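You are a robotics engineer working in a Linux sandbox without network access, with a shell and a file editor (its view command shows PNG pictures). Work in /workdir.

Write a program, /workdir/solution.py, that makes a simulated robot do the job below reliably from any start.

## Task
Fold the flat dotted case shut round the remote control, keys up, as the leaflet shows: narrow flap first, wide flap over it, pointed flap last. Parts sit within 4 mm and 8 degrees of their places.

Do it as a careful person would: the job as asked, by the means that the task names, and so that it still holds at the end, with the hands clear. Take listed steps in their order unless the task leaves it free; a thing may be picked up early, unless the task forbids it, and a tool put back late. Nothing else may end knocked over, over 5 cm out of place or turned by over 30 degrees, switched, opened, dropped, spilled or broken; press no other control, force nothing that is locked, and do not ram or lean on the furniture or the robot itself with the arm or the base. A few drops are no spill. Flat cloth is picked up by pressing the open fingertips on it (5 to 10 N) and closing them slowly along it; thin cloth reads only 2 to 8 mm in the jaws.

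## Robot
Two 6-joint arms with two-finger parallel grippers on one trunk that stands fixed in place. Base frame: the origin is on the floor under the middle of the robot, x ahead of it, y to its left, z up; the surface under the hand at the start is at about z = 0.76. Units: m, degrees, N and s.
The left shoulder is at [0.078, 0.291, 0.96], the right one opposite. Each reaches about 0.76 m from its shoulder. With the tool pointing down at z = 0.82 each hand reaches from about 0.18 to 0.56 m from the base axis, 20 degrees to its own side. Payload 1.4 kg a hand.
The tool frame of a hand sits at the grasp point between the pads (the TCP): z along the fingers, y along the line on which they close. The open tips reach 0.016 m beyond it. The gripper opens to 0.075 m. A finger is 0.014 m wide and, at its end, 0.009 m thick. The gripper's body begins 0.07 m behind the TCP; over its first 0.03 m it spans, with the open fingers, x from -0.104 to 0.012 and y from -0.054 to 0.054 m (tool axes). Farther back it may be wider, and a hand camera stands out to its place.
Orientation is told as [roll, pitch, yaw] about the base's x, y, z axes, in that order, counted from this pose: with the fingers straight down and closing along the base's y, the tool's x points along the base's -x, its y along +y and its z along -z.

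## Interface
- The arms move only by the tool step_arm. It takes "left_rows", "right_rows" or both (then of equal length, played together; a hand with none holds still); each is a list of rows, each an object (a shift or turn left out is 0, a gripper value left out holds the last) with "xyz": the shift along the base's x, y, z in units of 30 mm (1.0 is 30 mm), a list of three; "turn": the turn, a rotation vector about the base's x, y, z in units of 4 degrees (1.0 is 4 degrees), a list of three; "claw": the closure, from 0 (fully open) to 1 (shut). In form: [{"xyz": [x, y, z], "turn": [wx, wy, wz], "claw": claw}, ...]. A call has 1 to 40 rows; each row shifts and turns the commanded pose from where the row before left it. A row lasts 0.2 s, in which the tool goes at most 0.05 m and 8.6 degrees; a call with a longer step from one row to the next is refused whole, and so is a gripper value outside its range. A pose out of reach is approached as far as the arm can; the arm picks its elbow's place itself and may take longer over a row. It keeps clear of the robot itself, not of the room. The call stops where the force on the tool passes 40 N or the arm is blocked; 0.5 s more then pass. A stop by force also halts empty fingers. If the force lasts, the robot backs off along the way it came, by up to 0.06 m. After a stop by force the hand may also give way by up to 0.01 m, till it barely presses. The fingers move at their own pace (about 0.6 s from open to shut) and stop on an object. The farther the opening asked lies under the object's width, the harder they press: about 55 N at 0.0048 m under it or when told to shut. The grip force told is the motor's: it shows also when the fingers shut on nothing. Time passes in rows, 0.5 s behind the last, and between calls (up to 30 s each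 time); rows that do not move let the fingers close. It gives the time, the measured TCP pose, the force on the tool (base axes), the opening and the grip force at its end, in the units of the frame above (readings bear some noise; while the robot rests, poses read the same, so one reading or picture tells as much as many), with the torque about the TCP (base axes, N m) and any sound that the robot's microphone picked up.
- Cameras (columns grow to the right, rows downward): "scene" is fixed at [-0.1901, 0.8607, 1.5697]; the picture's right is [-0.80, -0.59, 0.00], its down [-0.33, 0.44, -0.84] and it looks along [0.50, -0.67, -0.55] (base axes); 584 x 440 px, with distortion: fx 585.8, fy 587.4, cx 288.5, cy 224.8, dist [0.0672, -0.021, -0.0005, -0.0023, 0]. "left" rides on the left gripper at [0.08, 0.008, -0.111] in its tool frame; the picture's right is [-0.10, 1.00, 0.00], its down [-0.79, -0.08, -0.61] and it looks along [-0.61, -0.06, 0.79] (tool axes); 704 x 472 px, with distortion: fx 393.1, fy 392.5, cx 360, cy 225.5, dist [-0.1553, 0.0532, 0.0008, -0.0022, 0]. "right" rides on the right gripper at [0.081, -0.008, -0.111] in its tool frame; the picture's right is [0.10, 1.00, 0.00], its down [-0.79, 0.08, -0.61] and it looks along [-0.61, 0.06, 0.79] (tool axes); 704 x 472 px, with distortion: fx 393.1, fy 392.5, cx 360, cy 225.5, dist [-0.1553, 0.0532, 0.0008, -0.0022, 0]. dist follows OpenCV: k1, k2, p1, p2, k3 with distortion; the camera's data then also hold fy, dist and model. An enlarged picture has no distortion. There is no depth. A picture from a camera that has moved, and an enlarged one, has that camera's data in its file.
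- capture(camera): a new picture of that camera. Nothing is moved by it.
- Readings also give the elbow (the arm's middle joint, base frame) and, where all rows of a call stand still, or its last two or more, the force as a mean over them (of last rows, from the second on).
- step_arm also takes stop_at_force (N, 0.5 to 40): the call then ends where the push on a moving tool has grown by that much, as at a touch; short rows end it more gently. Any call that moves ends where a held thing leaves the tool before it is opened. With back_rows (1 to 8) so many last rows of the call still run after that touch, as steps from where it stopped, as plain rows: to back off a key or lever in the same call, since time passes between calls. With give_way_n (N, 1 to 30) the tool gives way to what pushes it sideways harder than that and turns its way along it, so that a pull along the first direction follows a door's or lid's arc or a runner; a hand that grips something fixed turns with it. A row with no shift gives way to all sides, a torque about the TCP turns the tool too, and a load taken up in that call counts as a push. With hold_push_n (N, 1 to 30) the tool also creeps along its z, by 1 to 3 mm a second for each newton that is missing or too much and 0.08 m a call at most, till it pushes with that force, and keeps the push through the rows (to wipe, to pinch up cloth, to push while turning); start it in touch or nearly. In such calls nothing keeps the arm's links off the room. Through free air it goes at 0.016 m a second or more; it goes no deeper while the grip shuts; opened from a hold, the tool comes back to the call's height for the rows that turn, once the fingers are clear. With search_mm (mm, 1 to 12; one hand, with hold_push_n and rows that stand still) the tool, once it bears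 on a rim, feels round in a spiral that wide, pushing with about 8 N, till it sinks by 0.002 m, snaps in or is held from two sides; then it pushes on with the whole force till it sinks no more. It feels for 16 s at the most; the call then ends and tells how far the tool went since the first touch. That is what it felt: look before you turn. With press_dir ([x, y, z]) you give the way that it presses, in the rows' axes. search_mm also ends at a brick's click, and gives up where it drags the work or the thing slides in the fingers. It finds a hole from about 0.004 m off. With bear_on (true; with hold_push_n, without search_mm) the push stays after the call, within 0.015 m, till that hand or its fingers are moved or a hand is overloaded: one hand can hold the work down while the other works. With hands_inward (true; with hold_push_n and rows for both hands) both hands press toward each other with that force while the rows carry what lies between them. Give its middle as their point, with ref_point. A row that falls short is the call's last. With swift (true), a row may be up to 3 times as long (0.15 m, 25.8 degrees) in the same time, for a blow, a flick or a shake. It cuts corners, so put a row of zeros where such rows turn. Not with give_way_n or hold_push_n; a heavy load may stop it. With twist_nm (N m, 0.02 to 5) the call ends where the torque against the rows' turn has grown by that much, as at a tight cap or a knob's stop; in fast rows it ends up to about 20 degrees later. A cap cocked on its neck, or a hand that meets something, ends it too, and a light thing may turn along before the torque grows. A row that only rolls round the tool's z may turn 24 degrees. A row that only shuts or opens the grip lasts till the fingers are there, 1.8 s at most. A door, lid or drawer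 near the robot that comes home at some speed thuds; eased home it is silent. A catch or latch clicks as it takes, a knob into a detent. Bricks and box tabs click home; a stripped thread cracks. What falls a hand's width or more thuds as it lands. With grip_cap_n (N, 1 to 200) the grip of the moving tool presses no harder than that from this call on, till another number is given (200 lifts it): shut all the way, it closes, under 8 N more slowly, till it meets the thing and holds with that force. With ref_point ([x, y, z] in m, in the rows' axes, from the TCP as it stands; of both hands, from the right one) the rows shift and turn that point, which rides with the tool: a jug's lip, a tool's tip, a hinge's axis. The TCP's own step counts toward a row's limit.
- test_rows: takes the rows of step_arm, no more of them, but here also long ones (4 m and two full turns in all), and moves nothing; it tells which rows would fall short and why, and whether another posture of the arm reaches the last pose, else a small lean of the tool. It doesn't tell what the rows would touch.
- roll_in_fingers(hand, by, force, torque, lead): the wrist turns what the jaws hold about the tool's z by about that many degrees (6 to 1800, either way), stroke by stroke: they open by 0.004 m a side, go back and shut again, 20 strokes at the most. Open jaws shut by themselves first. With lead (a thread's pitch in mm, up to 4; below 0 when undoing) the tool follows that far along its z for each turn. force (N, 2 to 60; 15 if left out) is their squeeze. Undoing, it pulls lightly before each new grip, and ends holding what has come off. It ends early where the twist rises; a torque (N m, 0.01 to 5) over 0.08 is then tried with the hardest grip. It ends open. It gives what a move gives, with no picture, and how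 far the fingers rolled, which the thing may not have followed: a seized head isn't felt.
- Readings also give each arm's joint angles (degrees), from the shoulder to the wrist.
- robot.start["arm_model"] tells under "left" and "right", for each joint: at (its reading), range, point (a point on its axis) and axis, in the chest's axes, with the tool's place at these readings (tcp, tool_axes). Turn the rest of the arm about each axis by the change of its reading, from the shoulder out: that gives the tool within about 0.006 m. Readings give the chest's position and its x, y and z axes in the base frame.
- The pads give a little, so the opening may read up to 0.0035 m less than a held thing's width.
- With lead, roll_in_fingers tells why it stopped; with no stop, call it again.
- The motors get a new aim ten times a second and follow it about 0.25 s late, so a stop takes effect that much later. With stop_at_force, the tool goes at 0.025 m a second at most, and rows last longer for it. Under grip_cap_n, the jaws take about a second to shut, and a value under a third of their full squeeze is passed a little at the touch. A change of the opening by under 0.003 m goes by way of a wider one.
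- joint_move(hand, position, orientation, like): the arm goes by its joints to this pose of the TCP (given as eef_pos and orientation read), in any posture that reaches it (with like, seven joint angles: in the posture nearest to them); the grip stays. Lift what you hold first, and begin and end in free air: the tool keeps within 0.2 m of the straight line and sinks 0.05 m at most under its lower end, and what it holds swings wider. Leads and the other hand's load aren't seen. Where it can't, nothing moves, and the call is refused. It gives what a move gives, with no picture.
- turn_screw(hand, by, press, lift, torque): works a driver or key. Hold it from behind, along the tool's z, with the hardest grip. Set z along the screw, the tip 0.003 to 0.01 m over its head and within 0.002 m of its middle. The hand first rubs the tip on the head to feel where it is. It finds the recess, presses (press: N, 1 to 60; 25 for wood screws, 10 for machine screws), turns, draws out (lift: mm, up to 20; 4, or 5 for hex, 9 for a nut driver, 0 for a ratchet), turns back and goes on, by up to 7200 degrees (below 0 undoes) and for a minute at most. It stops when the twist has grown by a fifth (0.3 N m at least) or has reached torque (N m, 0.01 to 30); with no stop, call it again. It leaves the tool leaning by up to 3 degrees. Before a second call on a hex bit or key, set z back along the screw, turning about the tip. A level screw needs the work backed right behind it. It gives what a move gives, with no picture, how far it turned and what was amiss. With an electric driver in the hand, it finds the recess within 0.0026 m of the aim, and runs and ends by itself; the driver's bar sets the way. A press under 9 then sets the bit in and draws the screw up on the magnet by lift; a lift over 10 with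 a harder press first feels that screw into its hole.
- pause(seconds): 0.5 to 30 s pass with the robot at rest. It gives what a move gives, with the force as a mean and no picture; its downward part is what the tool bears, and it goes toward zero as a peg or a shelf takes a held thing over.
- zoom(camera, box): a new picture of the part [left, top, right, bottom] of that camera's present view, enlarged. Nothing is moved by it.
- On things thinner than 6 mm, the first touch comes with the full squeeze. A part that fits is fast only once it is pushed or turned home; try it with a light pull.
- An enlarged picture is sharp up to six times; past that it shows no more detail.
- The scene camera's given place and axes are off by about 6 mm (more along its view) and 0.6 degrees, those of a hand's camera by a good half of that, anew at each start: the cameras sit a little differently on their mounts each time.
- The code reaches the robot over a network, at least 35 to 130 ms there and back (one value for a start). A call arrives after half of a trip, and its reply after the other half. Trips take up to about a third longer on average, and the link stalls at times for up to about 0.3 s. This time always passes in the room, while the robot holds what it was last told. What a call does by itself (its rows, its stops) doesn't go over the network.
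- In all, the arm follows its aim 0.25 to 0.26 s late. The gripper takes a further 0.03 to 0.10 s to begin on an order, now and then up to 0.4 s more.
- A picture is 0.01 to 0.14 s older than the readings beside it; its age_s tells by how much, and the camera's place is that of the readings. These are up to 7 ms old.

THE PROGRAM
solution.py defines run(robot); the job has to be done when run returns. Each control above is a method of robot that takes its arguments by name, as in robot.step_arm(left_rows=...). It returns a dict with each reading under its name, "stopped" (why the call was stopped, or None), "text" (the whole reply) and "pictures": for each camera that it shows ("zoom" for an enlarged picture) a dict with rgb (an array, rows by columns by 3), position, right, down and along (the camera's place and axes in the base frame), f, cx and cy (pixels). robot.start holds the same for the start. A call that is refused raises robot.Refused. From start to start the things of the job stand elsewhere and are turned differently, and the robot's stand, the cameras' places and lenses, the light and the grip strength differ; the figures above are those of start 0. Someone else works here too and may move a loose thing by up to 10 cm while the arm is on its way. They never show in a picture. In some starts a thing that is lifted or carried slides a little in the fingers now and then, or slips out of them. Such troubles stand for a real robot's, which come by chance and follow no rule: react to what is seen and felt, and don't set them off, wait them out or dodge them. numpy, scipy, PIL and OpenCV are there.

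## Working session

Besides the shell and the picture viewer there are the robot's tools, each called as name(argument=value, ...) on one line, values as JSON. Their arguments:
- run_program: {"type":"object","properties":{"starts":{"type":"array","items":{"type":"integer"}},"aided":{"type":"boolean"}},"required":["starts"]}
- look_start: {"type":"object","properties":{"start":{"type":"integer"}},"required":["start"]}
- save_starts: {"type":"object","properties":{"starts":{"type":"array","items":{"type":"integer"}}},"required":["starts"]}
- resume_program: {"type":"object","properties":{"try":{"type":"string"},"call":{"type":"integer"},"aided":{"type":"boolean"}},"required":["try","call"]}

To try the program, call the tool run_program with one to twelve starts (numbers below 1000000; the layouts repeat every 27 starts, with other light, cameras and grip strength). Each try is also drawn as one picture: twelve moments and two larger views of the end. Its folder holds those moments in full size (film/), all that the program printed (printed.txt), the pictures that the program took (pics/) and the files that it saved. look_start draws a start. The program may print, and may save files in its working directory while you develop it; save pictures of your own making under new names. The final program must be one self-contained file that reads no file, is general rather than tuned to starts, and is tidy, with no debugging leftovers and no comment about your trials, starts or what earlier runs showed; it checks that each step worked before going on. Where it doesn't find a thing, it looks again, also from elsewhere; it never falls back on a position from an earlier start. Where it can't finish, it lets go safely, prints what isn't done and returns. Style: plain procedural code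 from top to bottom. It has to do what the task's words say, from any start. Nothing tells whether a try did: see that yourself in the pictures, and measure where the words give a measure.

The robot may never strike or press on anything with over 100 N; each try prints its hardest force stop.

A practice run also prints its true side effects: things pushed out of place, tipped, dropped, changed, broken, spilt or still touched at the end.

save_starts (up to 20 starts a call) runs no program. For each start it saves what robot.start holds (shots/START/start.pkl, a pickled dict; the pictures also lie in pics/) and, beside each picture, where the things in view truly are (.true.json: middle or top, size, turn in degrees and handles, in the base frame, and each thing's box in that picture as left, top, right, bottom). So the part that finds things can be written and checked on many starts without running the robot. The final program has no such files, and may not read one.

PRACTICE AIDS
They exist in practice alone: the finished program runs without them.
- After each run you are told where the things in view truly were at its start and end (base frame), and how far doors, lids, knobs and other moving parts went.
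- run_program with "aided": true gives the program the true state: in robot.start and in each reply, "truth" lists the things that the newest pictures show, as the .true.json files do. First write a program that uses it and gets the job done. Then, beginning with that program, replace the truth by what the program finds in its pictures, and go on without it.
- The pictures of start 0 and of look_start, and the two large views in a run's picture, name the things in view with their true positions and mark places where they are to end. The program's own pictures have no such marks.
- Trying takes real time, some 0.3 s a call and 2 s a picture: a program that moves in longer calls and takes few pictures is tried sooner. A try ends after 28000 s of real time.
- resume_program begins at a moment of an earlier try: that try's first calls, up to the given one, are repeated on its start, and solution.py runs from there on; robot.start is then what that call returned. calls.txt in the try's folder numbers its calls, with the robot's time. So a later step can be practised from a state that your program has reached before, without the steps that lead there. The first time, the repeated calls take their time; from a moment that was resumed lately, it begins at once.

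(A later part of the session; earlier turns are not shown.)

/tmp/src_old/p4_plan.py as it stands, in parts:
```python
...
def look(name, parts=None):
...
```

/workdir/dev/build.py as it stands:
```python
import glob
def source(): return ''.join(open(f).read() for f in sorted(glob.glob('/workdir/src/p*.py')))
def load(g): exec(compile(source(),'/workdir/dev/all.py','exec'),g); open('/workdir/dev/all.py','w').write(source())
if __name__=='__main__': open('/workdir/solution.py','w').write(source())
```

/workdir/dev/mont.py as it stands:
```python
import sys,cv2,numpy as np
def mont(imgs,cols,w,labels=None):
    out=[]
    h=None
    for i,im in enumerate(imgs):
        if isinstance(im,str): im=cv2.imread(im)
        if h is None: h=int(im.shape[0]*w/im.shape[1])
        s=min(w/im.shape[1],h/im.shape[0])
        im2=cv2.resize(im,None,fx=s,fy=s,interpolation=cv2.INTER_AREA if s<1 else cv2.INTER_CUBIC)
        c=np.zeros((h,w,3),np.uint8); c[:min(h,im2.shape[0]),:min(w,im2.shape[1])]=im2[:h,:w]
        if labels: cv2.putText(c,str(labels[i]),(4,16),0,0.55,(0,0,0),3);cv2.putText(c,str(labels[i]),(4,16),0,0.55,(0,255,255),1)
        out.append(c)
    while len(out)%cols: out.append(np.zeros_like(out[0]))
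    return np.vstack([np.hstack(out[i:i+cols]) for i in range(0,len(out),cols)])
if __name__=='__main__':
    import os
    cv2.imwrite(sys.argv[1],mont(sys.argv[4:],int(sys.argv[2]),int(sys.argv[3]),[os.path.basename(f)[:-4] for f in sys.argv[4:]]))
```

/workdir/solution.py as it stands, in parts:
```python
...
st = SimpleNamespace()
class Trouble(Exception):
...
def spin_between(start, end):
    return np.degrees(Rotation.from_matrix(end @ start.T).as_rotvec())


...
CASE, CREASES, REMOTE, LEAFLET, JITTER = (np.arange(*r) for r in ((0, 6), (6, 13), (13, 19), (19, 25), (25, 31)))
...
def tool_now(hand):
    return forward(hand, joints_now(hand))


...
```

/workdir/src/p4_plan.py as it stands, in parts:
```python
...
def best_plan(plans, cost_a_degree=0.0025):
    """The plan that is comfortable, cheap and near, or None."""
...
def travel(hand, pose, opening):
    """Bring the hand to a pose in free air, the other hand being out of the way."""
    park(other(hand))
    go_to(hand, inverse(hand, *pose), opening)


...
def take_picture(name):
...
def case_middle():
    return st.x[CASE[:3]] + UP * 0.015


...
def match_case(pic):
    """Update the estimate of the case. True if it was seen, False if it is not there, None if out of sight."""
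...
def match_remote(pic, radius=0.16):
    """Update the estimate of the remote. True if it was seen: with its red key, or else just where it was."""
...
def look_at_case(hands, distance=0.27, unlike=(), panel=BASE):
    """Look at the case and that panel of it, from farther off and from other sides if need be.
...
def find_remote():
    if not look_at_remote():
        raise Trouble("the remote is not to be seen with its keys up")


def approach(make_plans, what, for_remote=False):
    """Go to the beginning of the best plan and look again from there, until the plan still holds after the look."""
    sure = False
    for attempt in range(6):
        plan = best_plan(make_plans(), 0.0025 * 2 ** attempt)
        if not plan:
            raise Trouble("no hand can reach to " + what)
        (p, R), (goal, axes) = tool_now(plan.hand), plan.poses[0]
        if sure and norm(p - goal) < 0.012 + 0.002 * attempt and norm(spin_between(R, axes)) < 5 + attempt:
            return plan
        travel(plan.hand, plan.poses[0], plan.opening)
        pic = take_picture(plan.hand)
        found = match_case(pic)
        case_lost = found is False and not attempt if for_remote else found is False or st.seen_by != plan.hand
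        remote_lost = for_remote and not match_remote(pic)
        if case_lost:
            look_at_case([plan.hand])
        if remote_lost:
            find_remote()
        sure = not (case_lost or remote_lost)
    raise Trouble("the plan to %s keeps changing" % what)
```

run_program(starts=[2171,2172,2173,2175,2179,2180])

```text
start 2171: the program ran to its end; ended at 912 s after 402 calls; force stops 0; side effects: none; picture: runs/053_start2171/film.png
truly, at the start (base frame, m): red dotted remote case middle [0.333, 0.115, 0.762], turned 124.0 degrees; remote control middle [0.494, -0.176, 0.769], turned -137.0 degrees; remote case pointed flap middle [0.252, 0.235, 0.78], turned to 14.0 degrees (shut 90.0, open 0.0); remote case wide flap middle [0.268, 0.071, 0.78], turned to 13.9 degrees (shut 90.0, open 0.0); remote case head end middle [0.273, 0.205, 0.765], turned to 13.5 degrees (shut 90.0, open 0.0); remote case narrow flap middle [0.39, 0.153, 0.777], turned to 13.9 degrees (shut 90.0, open 0.0); remote case wide side middle [0.299, 0.092, 0.765], turned to 12.7 degrees (shut 90.0, open 0.0); remote case narrow side middle [0.365, 0.136, 0.764], turned to 13.1 degrees (shut 90.0, open 0.0); yellow striped lining middle [0.38, -0.494, 0.78]; pressing board middle [0.375, -0.49, 0.768], turned -90.0 degrees; remote case short end middle [0.392, 0.026, 0.765], turned to 14.0 degrees (shut 90.0, open 0.0); leaflet middle [0.582, 0.2, 0.893], turned -85.0 degrees; red dotted remote cover middle [0.659, -0.399, 0.831]; sewing machine middle [0.663, -0.597, 0.913], turned to -0.0 degrees (shut 0.0, open 48.0)
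truly, at the end (base frame, m): yellow striped lining middle [0.38, -0.494, 0.78]; pressing board middle [0.375, -0.49, 0.768], turned -90.0 degrees; remote case pointed flap middle [0.4, 0.138, 0.793], turned to 89.5 degrees (shut 90.0, open 0.0); remote case head end middle [0.412, 0.16, 0.777], turned to 91.1 degrees (shut 90.0, open 0.0); remote case wide side middle [0.345, 0.09, 0.775], turned to 90.7 degrees (shut 90.0, open 0.0)
truly, parts that move: remote case pointed flap turns from 90 (shut) to 0 (open) degrees: 14 at the start, 12.7 to 89.5 on the way, 89.5 at the end; remote case wide flap turns from 90 (shut) to 0 (open) degrees: 13.9 at the start, 10.1 to 90 on the way, 89.8 at the end; remote case head end turns from 90 (shut) to 0 (open) degrees: 13.5 at the start, 3.7 to 91.2 on the way, 91.1 at the end; remote case narrow flap turns from 90 (shut) to 0 (open) degrees: 13.9 at the start, 13.6 to 96.7 on the way, 94.5 at the end; remote case wide side turns from 90 (shut) to 0 (open) degrees: 12.7 at the start, -0 to 90.8 on the way, 90.7 at the end; remote case narrow side turns from 90 (shut) to 0 (open) degrees: 13.1 at the start, -0.2 to 89.3 on the way, 89.3 at the end; remote case short end turns from 90 (shut) to 0 (open) degrees: 14 at the start, 12 to 91.2 on the way, 90.5 at the end; sewing machine turns from 0 (shut) to 48 (open) degrees: -0 at the start, -0 to -0 on the way, -0 at the end
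The case is shut. As last seen, the folds are off by up to 5 degrees and the remote by 1.9 mm.

start 2172: the program ran to its end; ended at 952 s after 385 calls; force stops 0; side effects: none; picture: runs/053_start2172/film.png
truly, at the start (base frame, m): red dotted remote case middle [0.484, 0.109, 0.762], turned -133.0 degrees; remote control middle [0.473, -0.148, 0.769], turned 102.0 degrees; remote case pointed flap middle [0.385, 0.003, 0.781], turned to 14.0 degrees (shut 90.0, open 0.0); remote case head end middle [0.41, 0.03, 0.765], turned to 13.9 degrees (shut 90.0, open 0.0); remote case narrow flap middle [0.434, 0.157, 0.778], turned to 14.0 degrees (shut 90.0, open 0.0); remote case narrow side middle [0.456, 0.135, 0.765], turned to 13.8 degrees (shut 90.0, open 0.0); remote case wide flap middle [0.541, 0.056, 0.781], turned to 14.0 degrees (shut 90.0, open 0.0); remote case wide side middle [0.513, 0.081, 0.765], turned to 13.7 degrees (shut 90.0, open 0.0); yellow striped lining middle [0.096, -0.299, 0.78]; pressing board middle [0.095, -0.293, 0.768], turned -135.0 degrees; red dotted remote cover middle [0.361, -0.43, 0.831]; remote case short end middle [0.557, 0.187, 0.765], turned to 14.0 degrees (shut 90.0, open 0.0)
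truly, at the end (base frame, m): foot pressure screw middle [0.335, -0.462, 1.018], turned to 120.0 degrees (shut 0.0, open 240.0); needle bar middle [0.323, -0.45, 0.955], slid to 0.0 (shut -0.001, open 0.028); presser foot middle [0.334, -0.461, 0.896], slid to 0.0022 (shut 0.0, open 0.011); thread tension nut middle [0.376, -0.46, 0.912], turned to 120.0 degrees (shut 0.0, open 240.0); presser foot lever middle [0.363, -0.494, 0.924], turned to -0.0 degrees (shut 0.0, open 70.0); sewing machine middle [0.223, -0.573, 0.913], turned to -0.0 degrees (shut 0.0, open 48.0); red dotted remote cover middle [0.361, -0.43, 0.831]; stitch length lever middle [0.126, -0.58, 0.908], slid to 0.027 (shut 0.0, open 0.041); yellow striped lining middle [0.096, -0.299, 0.78]; hand wheel middle [0.104, -0.674, 0.978], turned to 0.0 degrees (shut 0.0, open 360.0); pressing board middle [0.095, -0.293, 0.768], turned -135.0 degrees; bed latch middle [0.088, -0.553, 0.83], turned to 0.0 degrees (shut 0.0, open 90.0); sewing machine base middle [0.233, -0.552, 0.792], turned -135.0 degrees; remote case narrow side middle [0.375, 0.176, 0.773], turned to 90.8 degrees (shut 90.0, open 0.0); remote case wide flap middle [0.392, 0.156, 0.789], turned to 90.9 degrees (shut 90.0, open 0.0); remote case pointed flap middle [0.339, 0.113, 0.793], turned to 89.5 degrees (shut 90.0, open 0.0)
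truly, parts that move: remote case pointed flap turns from 90 (shut) to 0 (open) degrees: 14 at the start, 12.3 to 89.6 on the way, 89.5 at the end; remote case head end turns from 90 (shut) to 0 (open) degrees: 13.9 at the start, 0 to 91.2 on the way, 91 at the end; remote case narrow flap turns from 90 (shut) to 0 (open) degrees: 14 at the start, 13.7 to 97 on the way, 93 at the end; remote case narrow side turns from 90 (shut) to 0 (open) degrees: 13.8 at the start, -0 to 90.8 on the way, 90.8 at the end; remote case wide flap turns from 90 (shut) to 0 (open) degrees: 14 at the start, 11.1 to 92.4 on the way, 90.9 at the end; remote case wide side turns from 90 (shut) to 0 (open) degrees: 13.7 at the start, -0 to 89.5 on the way, 89.5 at the end; remote case short end turns from 90 (shut) to 0 (open) degrees: 14 at the start, 13.6 to 91.2 on the way, 90.5 at the end; sewing machine turns from 0 (shut) to 48 (open) degrees: -0 at the start, -0 to -0 on the way, -0 at the end
The case is shut. As last seen, the folds are off by up to 4 degrees and the remote by 2.5 mm.

start 2173: the program ran to its end; ended at 927 s after 328 calls; force stops 0; side effects: none; picture: runs/053_start2173/film.png
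truly, at the start (base frame, m): red dotted remote case middle [0.455, 0.019, 0.762], turned -155.0 degrees; remote control middle [0.482, -0.3, 0.769], turned 119.0 degrees; remote case pointed flap middle [0.323, -0.042, 0.78], turned to 14.0 degrees (shut 90.0, open 0.0); remote case head end middle [0.357, -0.026, 0.765], turned to 13.5 degrees (shut 90.0, open 0.0); remote case wide flap middle [0.488, -0.052, 0.78], turned to 13.9 degrees (shut 90.0, open 0.0); remote case wide side middle [0.472, -0.018, 0.765], turned to 12.7 degrees (shut 90.0, open 0.0); yellow striped lining middle [0.135, -0.402, 0.78]; pressing board middle [0.135, -0.397, 0.768], turned -134.0 degrees; red dotted remote cover middle [0.396, -0.536, 0.831]; remote case narrow side middle [0.439, 0.054, 0.764], turned to 13.1 degrees (shut 90.0, open 0.0); remote case narrow flap middle [0.426, 0.082, 0.777], turned to 13.9 degrees (shut 90.0, open 0.0); remote case short end middle [0.552, 0.064, 0.765], turned to 14.0 degrees (shut 90.0, open 0.0)
truly, at the end (base frame, m): red dotted remote case middle [0.402, -0.06, 0.762], turned -47.0 degrees; remote control middle [0.402, -0.06, 0.772], turned 44.0 degrees; foot pressure screw middle [0.371, -0.568, 1.018], turned to 120.0 degrees (shut 0.0, open 240.0); needle bar middle [0.359, -0.556, 0.955], slid to 0.0 (shut -0.001, open 0.028); take-up lever middle [0.38, -0.572, 0.987], slid to 0.0 (shut -0.001, open 0.04); presser foot middle [0.369, -0.567, 0.896], slid to 0.0022 (shut 0.0, open 0.011); thread tension nut middle [0.411, -0.566, 0.912], turned to 120.0 degrees (shut 0.0, open 240.0); yellow striped lining middle [0.135, -0.402, 0.78]; pressing board middle [0.135, -0.397, 0.768], turned -134.0 degrees; red dotted remote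 cover middle [0.396, -0.536, 0.831]; red thread spool middle [0.206, -0.715, 1.033], turned -135.0 degrees; sewing machine middle [0.259, -0.679, 0.913], turned to -0.0 degrees (shut 0.0, open 48.0); winder spindle shaft middle [0.156, -0.763, 1.036], turned to -0.0 degrees (shut 0.0, open 360.0)
truly, parts that move: remote case pointed flap turns from 90 (shut) to 0 (open) degrees: 14 at the start, 12.7 to 14 on the way, 12.7 at the end; remote case head end turns from 90 (shut) to 0 (open) degrees: 13.5 at the start, 10.1 to 13.5 on the way, 10.1 at the end; remote case wide flap turns from 90 (shut) to 0 (open) degrees: 13.9 at the start, 13.9 to 88.7 on the way, 88.7 at the end; remote case wide side turns from 90 (shut) to 0 (open) degrees: 12.7 at the start, -0.1 to 92.8 on the way, 91.7 at the end; remote case narrow side turns from 90 (shut) to 0 (open) degrees: 13.1 at the start, 11.4 to 88.5 on the way, 88.5 at the end; remote case narrow flap turns from 90 (shut) to 0 (open) degrees: 13.9 at the start, 13.5 to 96.1 on the way, 95.3 at the end; remote case short end turns from 90 (shut) to 0 (open) degrees: 14 at the start, 13.7 to 14 on the way, 13.7 at the end; sewing machine turns from 0 (shut) to 48 (open) degrees: -0 at the start, -0 to -0 on the way, -0 at the end
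Setback: the plan to fold the short end keeps changing
Setback: the plan to fold the short end keeps changing
Setback: the plan to fold the short end keeps changing
Not done: stand ends, shut pointed flap, check shut

start 2175: the program ran to its end; ended at 999 s after 415 calls; force stops 0; side effects: none; picture: runs/053_start2175/film.png
truly, at the start (base frame, m): red dotted remote case middle [0.501, 0.109, 0.762], turned -122.0 degrees; remote control middle [0.421, -0.25, 0.769], turned 81.0 degrees; remote case pointed flap middle [0.424, -0.014, 0.781], turned to 14.0 degrees (shut 90.0, open 0.0); remote case head end middle [0.444, 0.018, 0.765], turned to 13.9 degrees (shut 90.0, open 0.0); yellow striped lining middle [0.096, -0.37, 0.78]; pressing board middle [0.096, -0.364, 0.768], turned -135.0 degrees; red dotted remote cover middle [0.361, -0.501, 0.831]; remote case narrow flap middle [0.442, 0.146, 0.778], turned to 14.0 degrees (shut 90.0, open 0.0); remote case narrow side middle [0.468, 0.13, 0.765], turned to 13.8 degrees (shut 90.0, open 0.0); remote case wide side middle [0.535, 0.088, 0.765], turned to 13.7 degrees (shut 90.0, open 0.0); remote case wide flap middle [0.567, 0.068, 0.781], turned to 14.0 degrees (shut 90.0, open 0.0); remote case short end middle [0.557, 0.2, 0.765], turned to 14.0 degrees (shut 90.0, open 0.0)
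truly, at the end (base frame, m): red dotted remote case middle [0.377, -0.038, 0.762], turned -57.0 degrees; foot pressure screw middle [0.336, -0.532, 1.018], turned to 120.0 degrees (shut 0.0, open 240.0); take-up lever middle [0.345, -0.537, 0.987], slid to 0.0 (shut -0.001, open 0.04); needle bar middle [0.323, -0.521, 0.955], slid to 0.0 (shut -0.001, open 0.028); presser foot middle [0.334, -0.531, 0.896], slid to 0.0022 (shut 0.0, open 0.011); thread tension nut middle [0.376, -0.53, 0.912], turned to 120.0 degrees (shut 0.0, open 240.0); red dotted remote cover middle [0.361, -0.501, 0.831]; sewing machine middle [0.223, -0.644, 0.913], turned to -0.0 degrees (shut 0.0, open 48.0); yellow striped lining middle [0.096, -0.37, 0.78]; pressing board middle [0.096, -0.364, 0.768], turned -135.0 degrees; stitch length lever middle [0.126, -0.65, 0.908], slid to 0.027 (shut 0.0, open 0.041); bed latch middle [0.089, -0.624, 0.83], turned to 0.0 degrees (shut 0.0, open 90.0); remote case pointed flap middle [0.414, -0.095, 0.793], turned to 89.4 degrees (shut 90.0, open 0.0)
truly, parts that move: remote case pointed flap turns from 90 (shut) to 0 (open) degrees: 14 at the start, 12.4 to 89.5 on the way, 89.4 at the end; remote case head end turns from 90 (shut) to 0 (open) degrees: 13.9 at the start, 9.2 to 91.2 on the way, 91.2 at the end; remote case narrow flap turns from 90 (shut) to 0 (open) degrees: 14 at the start, 13.6 to 103.5 on the way, 89.9 at the end; remote case narrow side turns from 90 (shut) to 0 (open) degrees: 13.8 at the start, 4.5 to 93.9 on the way, 93.9 at the end; remote case wide side turns from 90 (shut) to 0 (open) degrees: 13.7 at the start, -0.1 to 104 on the way, 90.2 at the end; remote case wide flap turns from 90 (shut) to 0 (open) degrees: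 14 at the start, 12.7 to 90.5 on the way, 90.3 at the end; remote case short end turns from 90 (shut) to 0 (open) degrees: 14 at the start, 13.6 to 91.2 on the way, 90.6 at the end; sewing machine turns from 0 (shut) to 48 (open) degrees: -0 at the start, -0 to -0 on the way, -0 at the end
The case is shut. As last seen, the folds are off by up to 5 degrees and the remote by 0.9 mm.

start 2179: the program ran to its end; ended at 781 s after 352 calls; force stops 0; side effects: none; picture: runs/053_start2179/film.png
truly, at the start (base frame, m): red dotted remote case middle [0.456, 0.033, 0.762], turned -161.0 degrees; remote control middle [0.438, -0.217, 0.769], turned -59.0 degrees; needle bar middle [0.323, -0.521, 0.955], slid to 0.0 (shut -0.001, open 0.028); foot pressure screw middle [0.335, -0.532, 1.018], turned to 120.0 degrees (shut 0.0, open 240.0); sewing machine middle [0.223, -0.644, 0.913], turned to -0.0 degrees (shut 0.0, open 48.0); stitch length lever middle [0.126, -0.65, 0.908], slid to 0.027 (shut 0.0, open 0.041); presser foot middle [0.334, -0.531, 0.896], slid to 0.0022 (shut 0.0, open 0.011); bobbin winder middle [0.116, -0.706, 1.026], slid to -0.0 (shut 0.0, open 0.006); bed latch middle [0.088, -0.624, 0.83], turned to 0.0 degrees (shut 0.0, open 90.0); red dotted remote cover middle [0.361, -0.501, 0.831]; hand wheel middle [0.104, -0.745, 0.978], turned to 0.0 degrees (shut 0.0, open 360.0); sewing machine base middle [0.233, -0.623, 0.792], turned -135.0 degrees; yellow striped lining middle [0.096, -0.37, 0.78]; pressing board middle [0.095, -0.364, 0.768], turned -135.0 degrees; accessory box lid middle [0.084, -0.761, 0.827], turned to -0.0 degrees (shut 0.0, open 125.0); remote case narrow flap middle [0.433, 0.098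, 0.777], turned to 13.9 degrees (shut 90.0, open 0.0)
truly, at the end (base frame, m): red dotted remote case middle [0.438, 0.04, 0.762], turned -137.0 degrees; foot pressure screw middle [0.335, -0.532, 1.018], turned to 120.0 degrees (shut 0.0, open 240.0); take-up lever middle [0.345, -0.537, 0.987], slid to 0.0 (shut -0.001, open 0.04); needle bar middle [0.323, -0.521, 0.955], slid to 0.0 (shut -0.001, open 0.028); presser foot middle [0.334, -0.531, 0.896], slid to 0.0022 (shut 0.0, open 0.011); thread tension nut middle [0.376, -0.531, 0.912], turned to 120.0 degrees (shut 0.0, open 240.0); red dotted remote cover middle [0.361, -0.501, 0.831]; red thread spool middle [0.17, -0.68, 1.033], turned -135.0 degrees; sewing machine middle [0.223, -0.644, 0.913], turned to -0.0 degrees (shut 0.0, open 48.0); yellow striped lining middle [0.096, -0.37, 0.78]; pressing board middle [0.095, -0.364, 0.768], turned -135.0 degrees; stitch length lever middle [0.126, -0.65, 0.908], slid to 0.027 (shut 0.0, open 0.041); bobbin winder middle [0.116, -0.706, 1.026], slid to -0.0 (shut 0.0, open 0.006); winder spindle shaft middle [0.12, -0.728, 1.036], turned to -0.0 degrees (shut 0.0, open 360.0); bed latch middle [0.088, -0.624, 0.83], turned to 0.0 degrees (shut 0.0, open 90.0)
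truly, parts that move: needle bar slides from -1 (shut) to 28 (open) mm: 0 at the start, 0 to 0 on the way, 0 at the end; foot pressure screw turns from 0 (shut) to 240 (open) degrees: 120 at the start, 120 to 120 on the way, 120 at the end; sewing machine turns from 0 (shut) to 48 (open) degrees: -0 at the start, -0 to -0 on the way, -0 at the end; stitch length lever slides from 0 (shut) to 41 (open) mm: 27 at the start, 27 to 27 on the way, 27 at the end; presser foot slides from 0 (shut) to 11 (open) mm: 2.2 at the start, 2.2 to 2.2 on the way, 2.2 at the end; bobbin winder slides from 0 (shut) to 6 (open) mm: -0 at the start, -0 to -0 on the way, -0 at the end; bed latch turns from 0 (shut) to 90 (open) degrees: 0 at the start, 0 to 0 on the way, 0 at the end; hand wheel turns from 0 (shut) to 360 (open) degrees: 0 at the start, 0 to 0 on the way, 0 at the end
The case is shut. As last seen, the folds are off by up to 1 degrees and the remote by 1.3 mm.

start 2180: the program ran to its end; ended at 888 s after 355 calls; force stops 0; side effects: none; picture: runs/053_start2180/film.png
truly, at the start (base frame, m): red dotted remote case middle [0.384, 0.105, 0.762], turned 133.0 degrees; remote control middle [0.565, -0.102, 0.769], turned -61.0 degrees; remote case pointed flap middle [0.284, 0.211, 0.78], turned to 14.0 degrees (shut 90.0, open 0.0); remote case head end middle [0.31, 0.184, 0.765], turned to 13.5 degrees (shut 90.0, open 0.0); remote case wide flap middle [0.327, 0.052, 0.78], turned to 13.9 degrees (shut 90.0, open 0.0); remote case wide side middle [0.355, 0.078, 0.765], turned to 12.7 degrees (shut 90.0, open 0.0); remote case narrow side middle [0.412, 0.132, 0.764], turned to 13.1 degrees (shut 90.0, open 0.0); remote case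 narrow flap middle [0.435, 0.153, 0.777], turned to 13.9 degrees (shut 90.0, open 0.0); yellow striped lining middle [0.43, -0.444, 0.78]; pressing board middle [0.425, -0.44, 0.768], turned -90.0 degrees; remote case short end middle [0.457, 0.028, 0.765], turned to 14.0 degrees (shut 90.0, open 0.0); leaflet middle [0.638, 0.279, 0.893], turned -93.0 degrees; bed latch middle [0.603, -0.629, 0.83], turned to 0.0 degrees (shut 0.0, open 90.0); needle bar middle [0.697, -0.39, 0.955], slid to 0.0 (shut -0.001, open 0.028); presser foot middle [0.711, -0.39, 0.896], slid to 0.0022 (shut 0.0, open 0.011)
truly, at the end (base frame, m): yellow striped lining middle [0.43, -0.444, 0.78]; pressing board middle [0.425, -0.44, 0.768], turned -90.0 degrees; remote case head end middle [0.348, 0.125, 0.777], turned to 90.7 degrees (shut 90.0, open 0.0); remote case pointed flap middle [0.364, 0.106, 0.793], turned to 89.9 degrees (shut 90.0, open 0.0)
truly, parts that move: remote case pointed flap turns from 90 (shut) to 0 (open) degrees: 14 at the start, 12.6 to 89.9 on the way, 89.9 at the end; remote case head end turns from 90 (shut) to 0 (open) degrees: 13.5 at the start, 4.1 to 91.3 on the way, 90.7 at the end; remote case wide flap turns from 90 (shut) to 0 (open) degrees: 13.9 at the start, 8.1 to 89 on the way, 88.9 at the end; remote case wide side turns from 90 (shut) to 0 (open) degrees: 12.7 at the start, -0 to 93.2 on the way, 91.5 at the end; remote case narrow side turns from 90 (shut) to 0 (open) degrees: 13.1 at the start, 1.7 to 88.4 on the way, 88.4 at the end; remote case narrow flap turns from 90 (shut) to 0 (open) degrees: 13.9 at the start, 13.7 to 96.4 on the way, 95.4 at the end; remote case short end turns from 90 (shut) to 0 (open) degrees: 14 at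 the start, 13.6 to 90.9 on the way, 90.4 at the end; bed latch turns from 0 (shut) to 90 (open) degrees: 0 at the start, 0 to 0 on the way, 0 at the end
The case is shut. As last seen, the folds are off by up to 2 degrees and the remote by 2.9 mm.
```

```bash
cd /workdir/runs/053_start2173/pics; ls *.png | tail -32 | tr '\n' ' '; python3 /workdir/dev/mont.py /tmp/m.png 4 400 $(ls *.png | tail -26 | head -16); tail -100 ../calls.txt | awk '{printf "%s:%d%s ",$1,$2,substr($4,1,1)}'
```

```text
304_right.png 307_right.png 309_right.png 311_right.png 313_right.png 315_right.png 317_right.png 320_right.png 322_right.png 324_right.png 326_right.png 328_right.png 331_right.png 333_right.png 335_right.png 337_right.png 339_right.png 341_right.png 344_right.png 346_right.png 348_right.png 350_right.png 352_right.png 354_right.png 356_right.png 359_right.png 361_right.png 363_right.png 365_right.png 367_right.png 369_right.png 372_right.png 229:563s 230:564s 231:565s 232:567s 233:568s 234:569s 235:570s 236:571s 237:573s 238:574s 239:575c 240:581s 241:586s 242:586c 243:595s 244:597s 245:604s 246:606s 247:607s 248:608c 249:614s 250:614c 251:627s 252:627c 253:639s 254:639c 255:652s 256:652c 257:657s 258:657c 259:668s 260:668c 261:673s 262:673c 263:684s 264:684c 265:689s 266:689c 267:698s 268:698c 269:703s 270:703c 271:713s 272:713c 273:716s 274:716c 275:722s 276:722c 277:732s 278:732c 279:737s 280:737c 281:748s 282:748c 283:753s 284:753c 285:763s 286:764c 287:768s 288:768c 289:778s 290:779c 291:783s 292:783c 293:793s 294:793c 295:798s 296:798c 297:809s 298:809c 299:812s 300:812c 301:818s 302:818c 303:829s 304:829c 305:834s 306:834c 307:846s 308:846c 309:850s 310:850c 311:862s 312:862c 313:867s 314:867c 315:879s 316:879c 317:885s 318:885c 319:896s 320:896c 321:901s 322:901c 323:913s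 324:913c 325:918s 326:920s 327:926s 328:927s 
```

View /tmp/m.png

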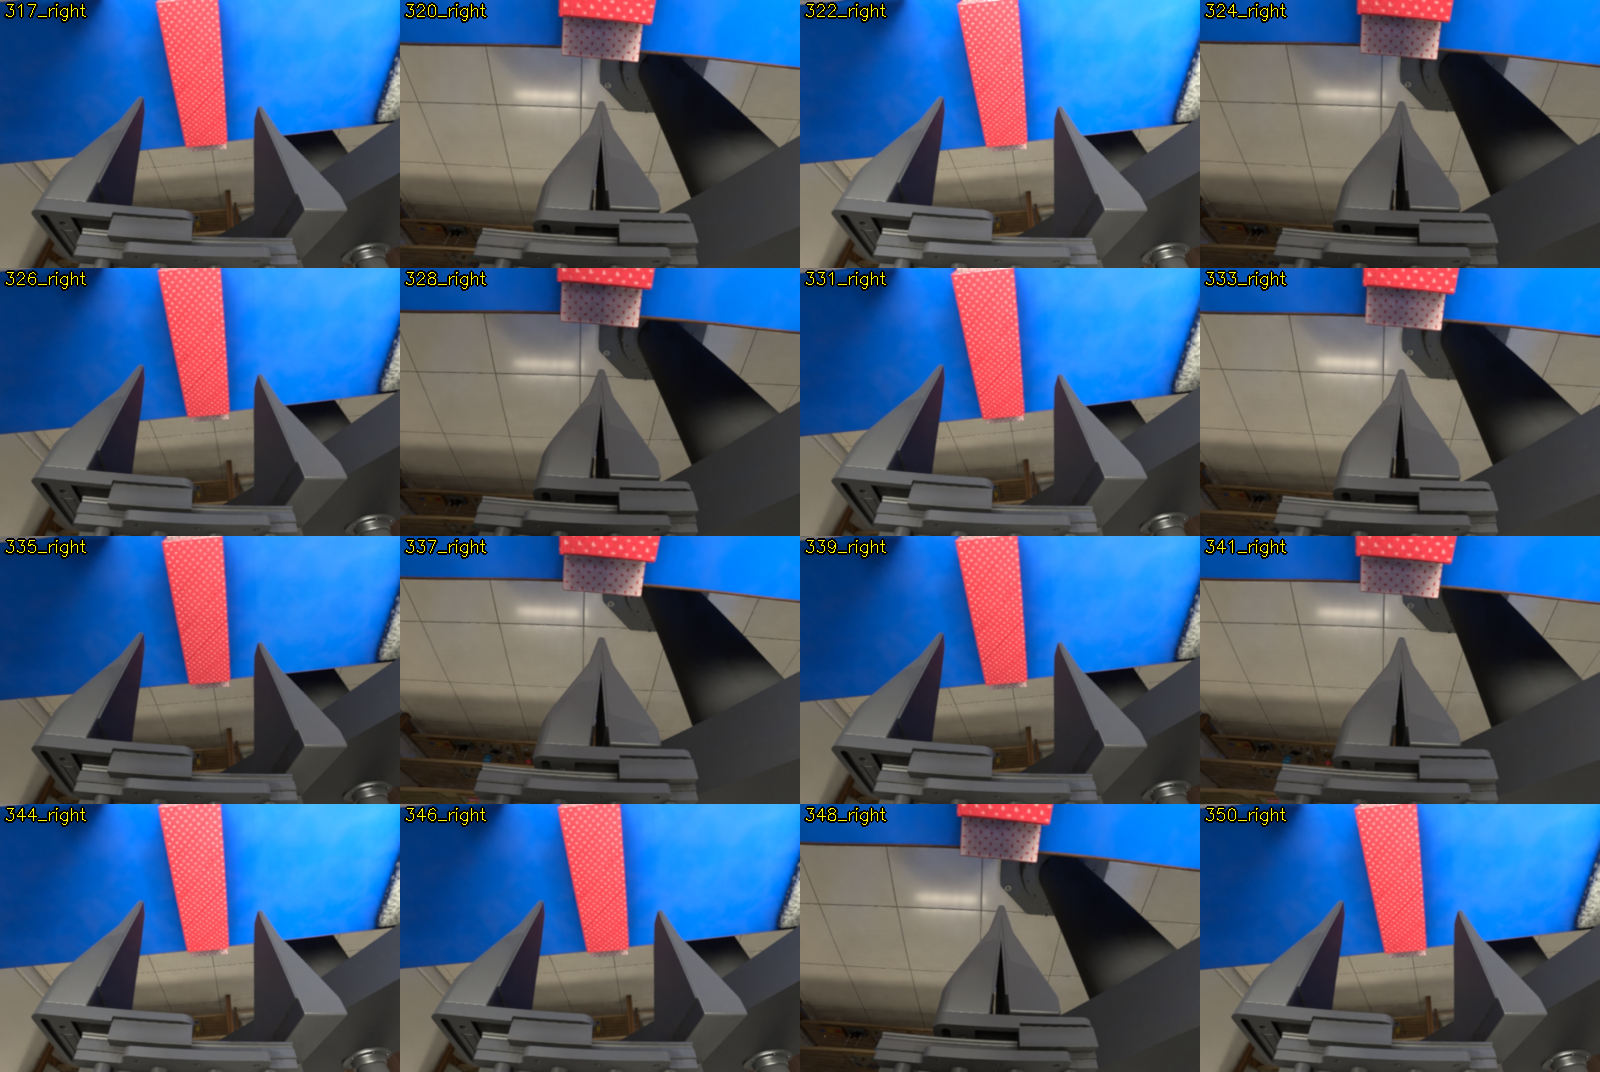

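```bash
cd /workdir; python3 - <<'E'
p='src/p4_plan.py'; s=open(p).read()
old=s[s.index('def approach('):]
new='''def approach(make_plans, what, for_remote=False):
    """Go to the beginning of the best plan and look again from there, until the plan still holds after the look.
    A poor view from there no longer counts once that hand has found the case unmoved from elsewhere."""
    sure, confirmed_for = False, None
    for attempt in range(7):
        plan = best_plan(make_plans(), 0.0025 * 2 ** attempt)
        if not plan:
            raise Trouble("no hand can reach to " + what)
        (p, R), (goal, axes) = tool_now(plan.hand), plan.poses[0]
        if sure and norm(p - goal) < 0.012 + 0.002 * attempt and norm(spin_between(R, axes)) < 5 + attempt:
            return plan
        travel(plan.hand, plan.poses[0], plan.opening)
        pic = take_picture(plan.hand)
        unseen = match_case(pic) is False or st.seen_by != plan.hand and not for_remote
        case_lost = unseen and confirmed_for != plan.hand
        remote_lost = for_remote and not match_remote(pic)
        if case_lost:
            expected = case_middle()
            look_at_case([plan.hand])
            confirmed_for = plan.hand if norm(case_middle() - expected) < 0.02 else None
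        if remote_lost:
            find_remote()
        sure = not (case_lost or remote_lost)
    raise Trouble("the plan to %s keeps changing" % what)


'''
print(repr(old[-80:]))
open(p,'w').write(s.replace(old,new))
E
python3 dev/build.py; grep -n -B4 -A3 -- '--- folding' solution.py; grep -c "keeps changing" runs/04*/log.txt runs/051*/log.txt | grep -v ':0'; grep -h "remote . False\|remote . None" runs/04*/log.txt runs/051*/log.txt | wc -l
```

```text
'ost or remote_lost)\n    raise Trouble("the plan to %s keeps changing" % what)\n\n\n'
1211-        sure = not (case_lost or remote_lost)
1212-    raise Trouble("the plan to %s keeps changing" % what)
1213-
1214-
1215:# ---------------------------------------------------------------- folding
1216-
1217-TIP_MIDDLE = np.array([-0.0013, 0, TIP])
1218-TIP_CORNERS = np.array([(a, b, TIP) for a in (0.0052, -0.0075) for b in (0.0065, -0.0065)])
30
```

```bash
cd /workdir; python3 - <<'E'
p='src/p4_plan.py'; s=open(p).read()
old=s[s.index('def approach('):]
new='''def approach(make_plans, what, for_remote=False):
    """Go to the beginning of the best plan and look again from there, until the plan still holds after the look.
    A poor view from there no longer counts once the things have been found unmoved from elsewhere."""
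    sure, confirmed_for, places = False, None, np.r_[CASE[:2], REMOTE[:2]]
    for attempt in range(7):
        plan = best_plan(make_plans(), 0.0025 * 2 ** attempt)
        if not plan:
            raise Trouble("no hand can reach to " + what)
        (p, R), (goal, axes) = tool_now(plan.hand), plan.poses[0]
        if sure and norm(p - goal) < 0.012 + 0.002 * attempt and norm(spin_between(R, axes)) < 5 + attempt:
            return plan
        travel(plan.hand, plan.poses[0], plan.opening)
        pic = take_picture(plan.hand)
        case_lost = match_case(pic) is False or st.seen_by != plan.hand and not for_remote
        remote_lost = for_remote and not match_remote(pic)
        sure = not (case_lost or remote_lost) or confirmed_for == plan.hand
        if not sure:
            expected = st.x[places]
            if case_lost:
                look_at_case([plan.hand])
            if remote_lost:
                find_remote()
            confirmed_for = plan.hand if abs(st.x[places] - expected).max() < 0.015 else None
    raise Trouble("the plan to %s keeps changing" % what)


'''
open(p,'w').write(s.replace(old,new))
E
python3 dev/build.py; cp solution.py dev/final_054.py; awk 'length>120' solution.py; python3 -c "import solution"; rm -rf __pycache__; python3 -c "print([2187%27, 2160+13])"
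```

```text
[0, 2173]
```

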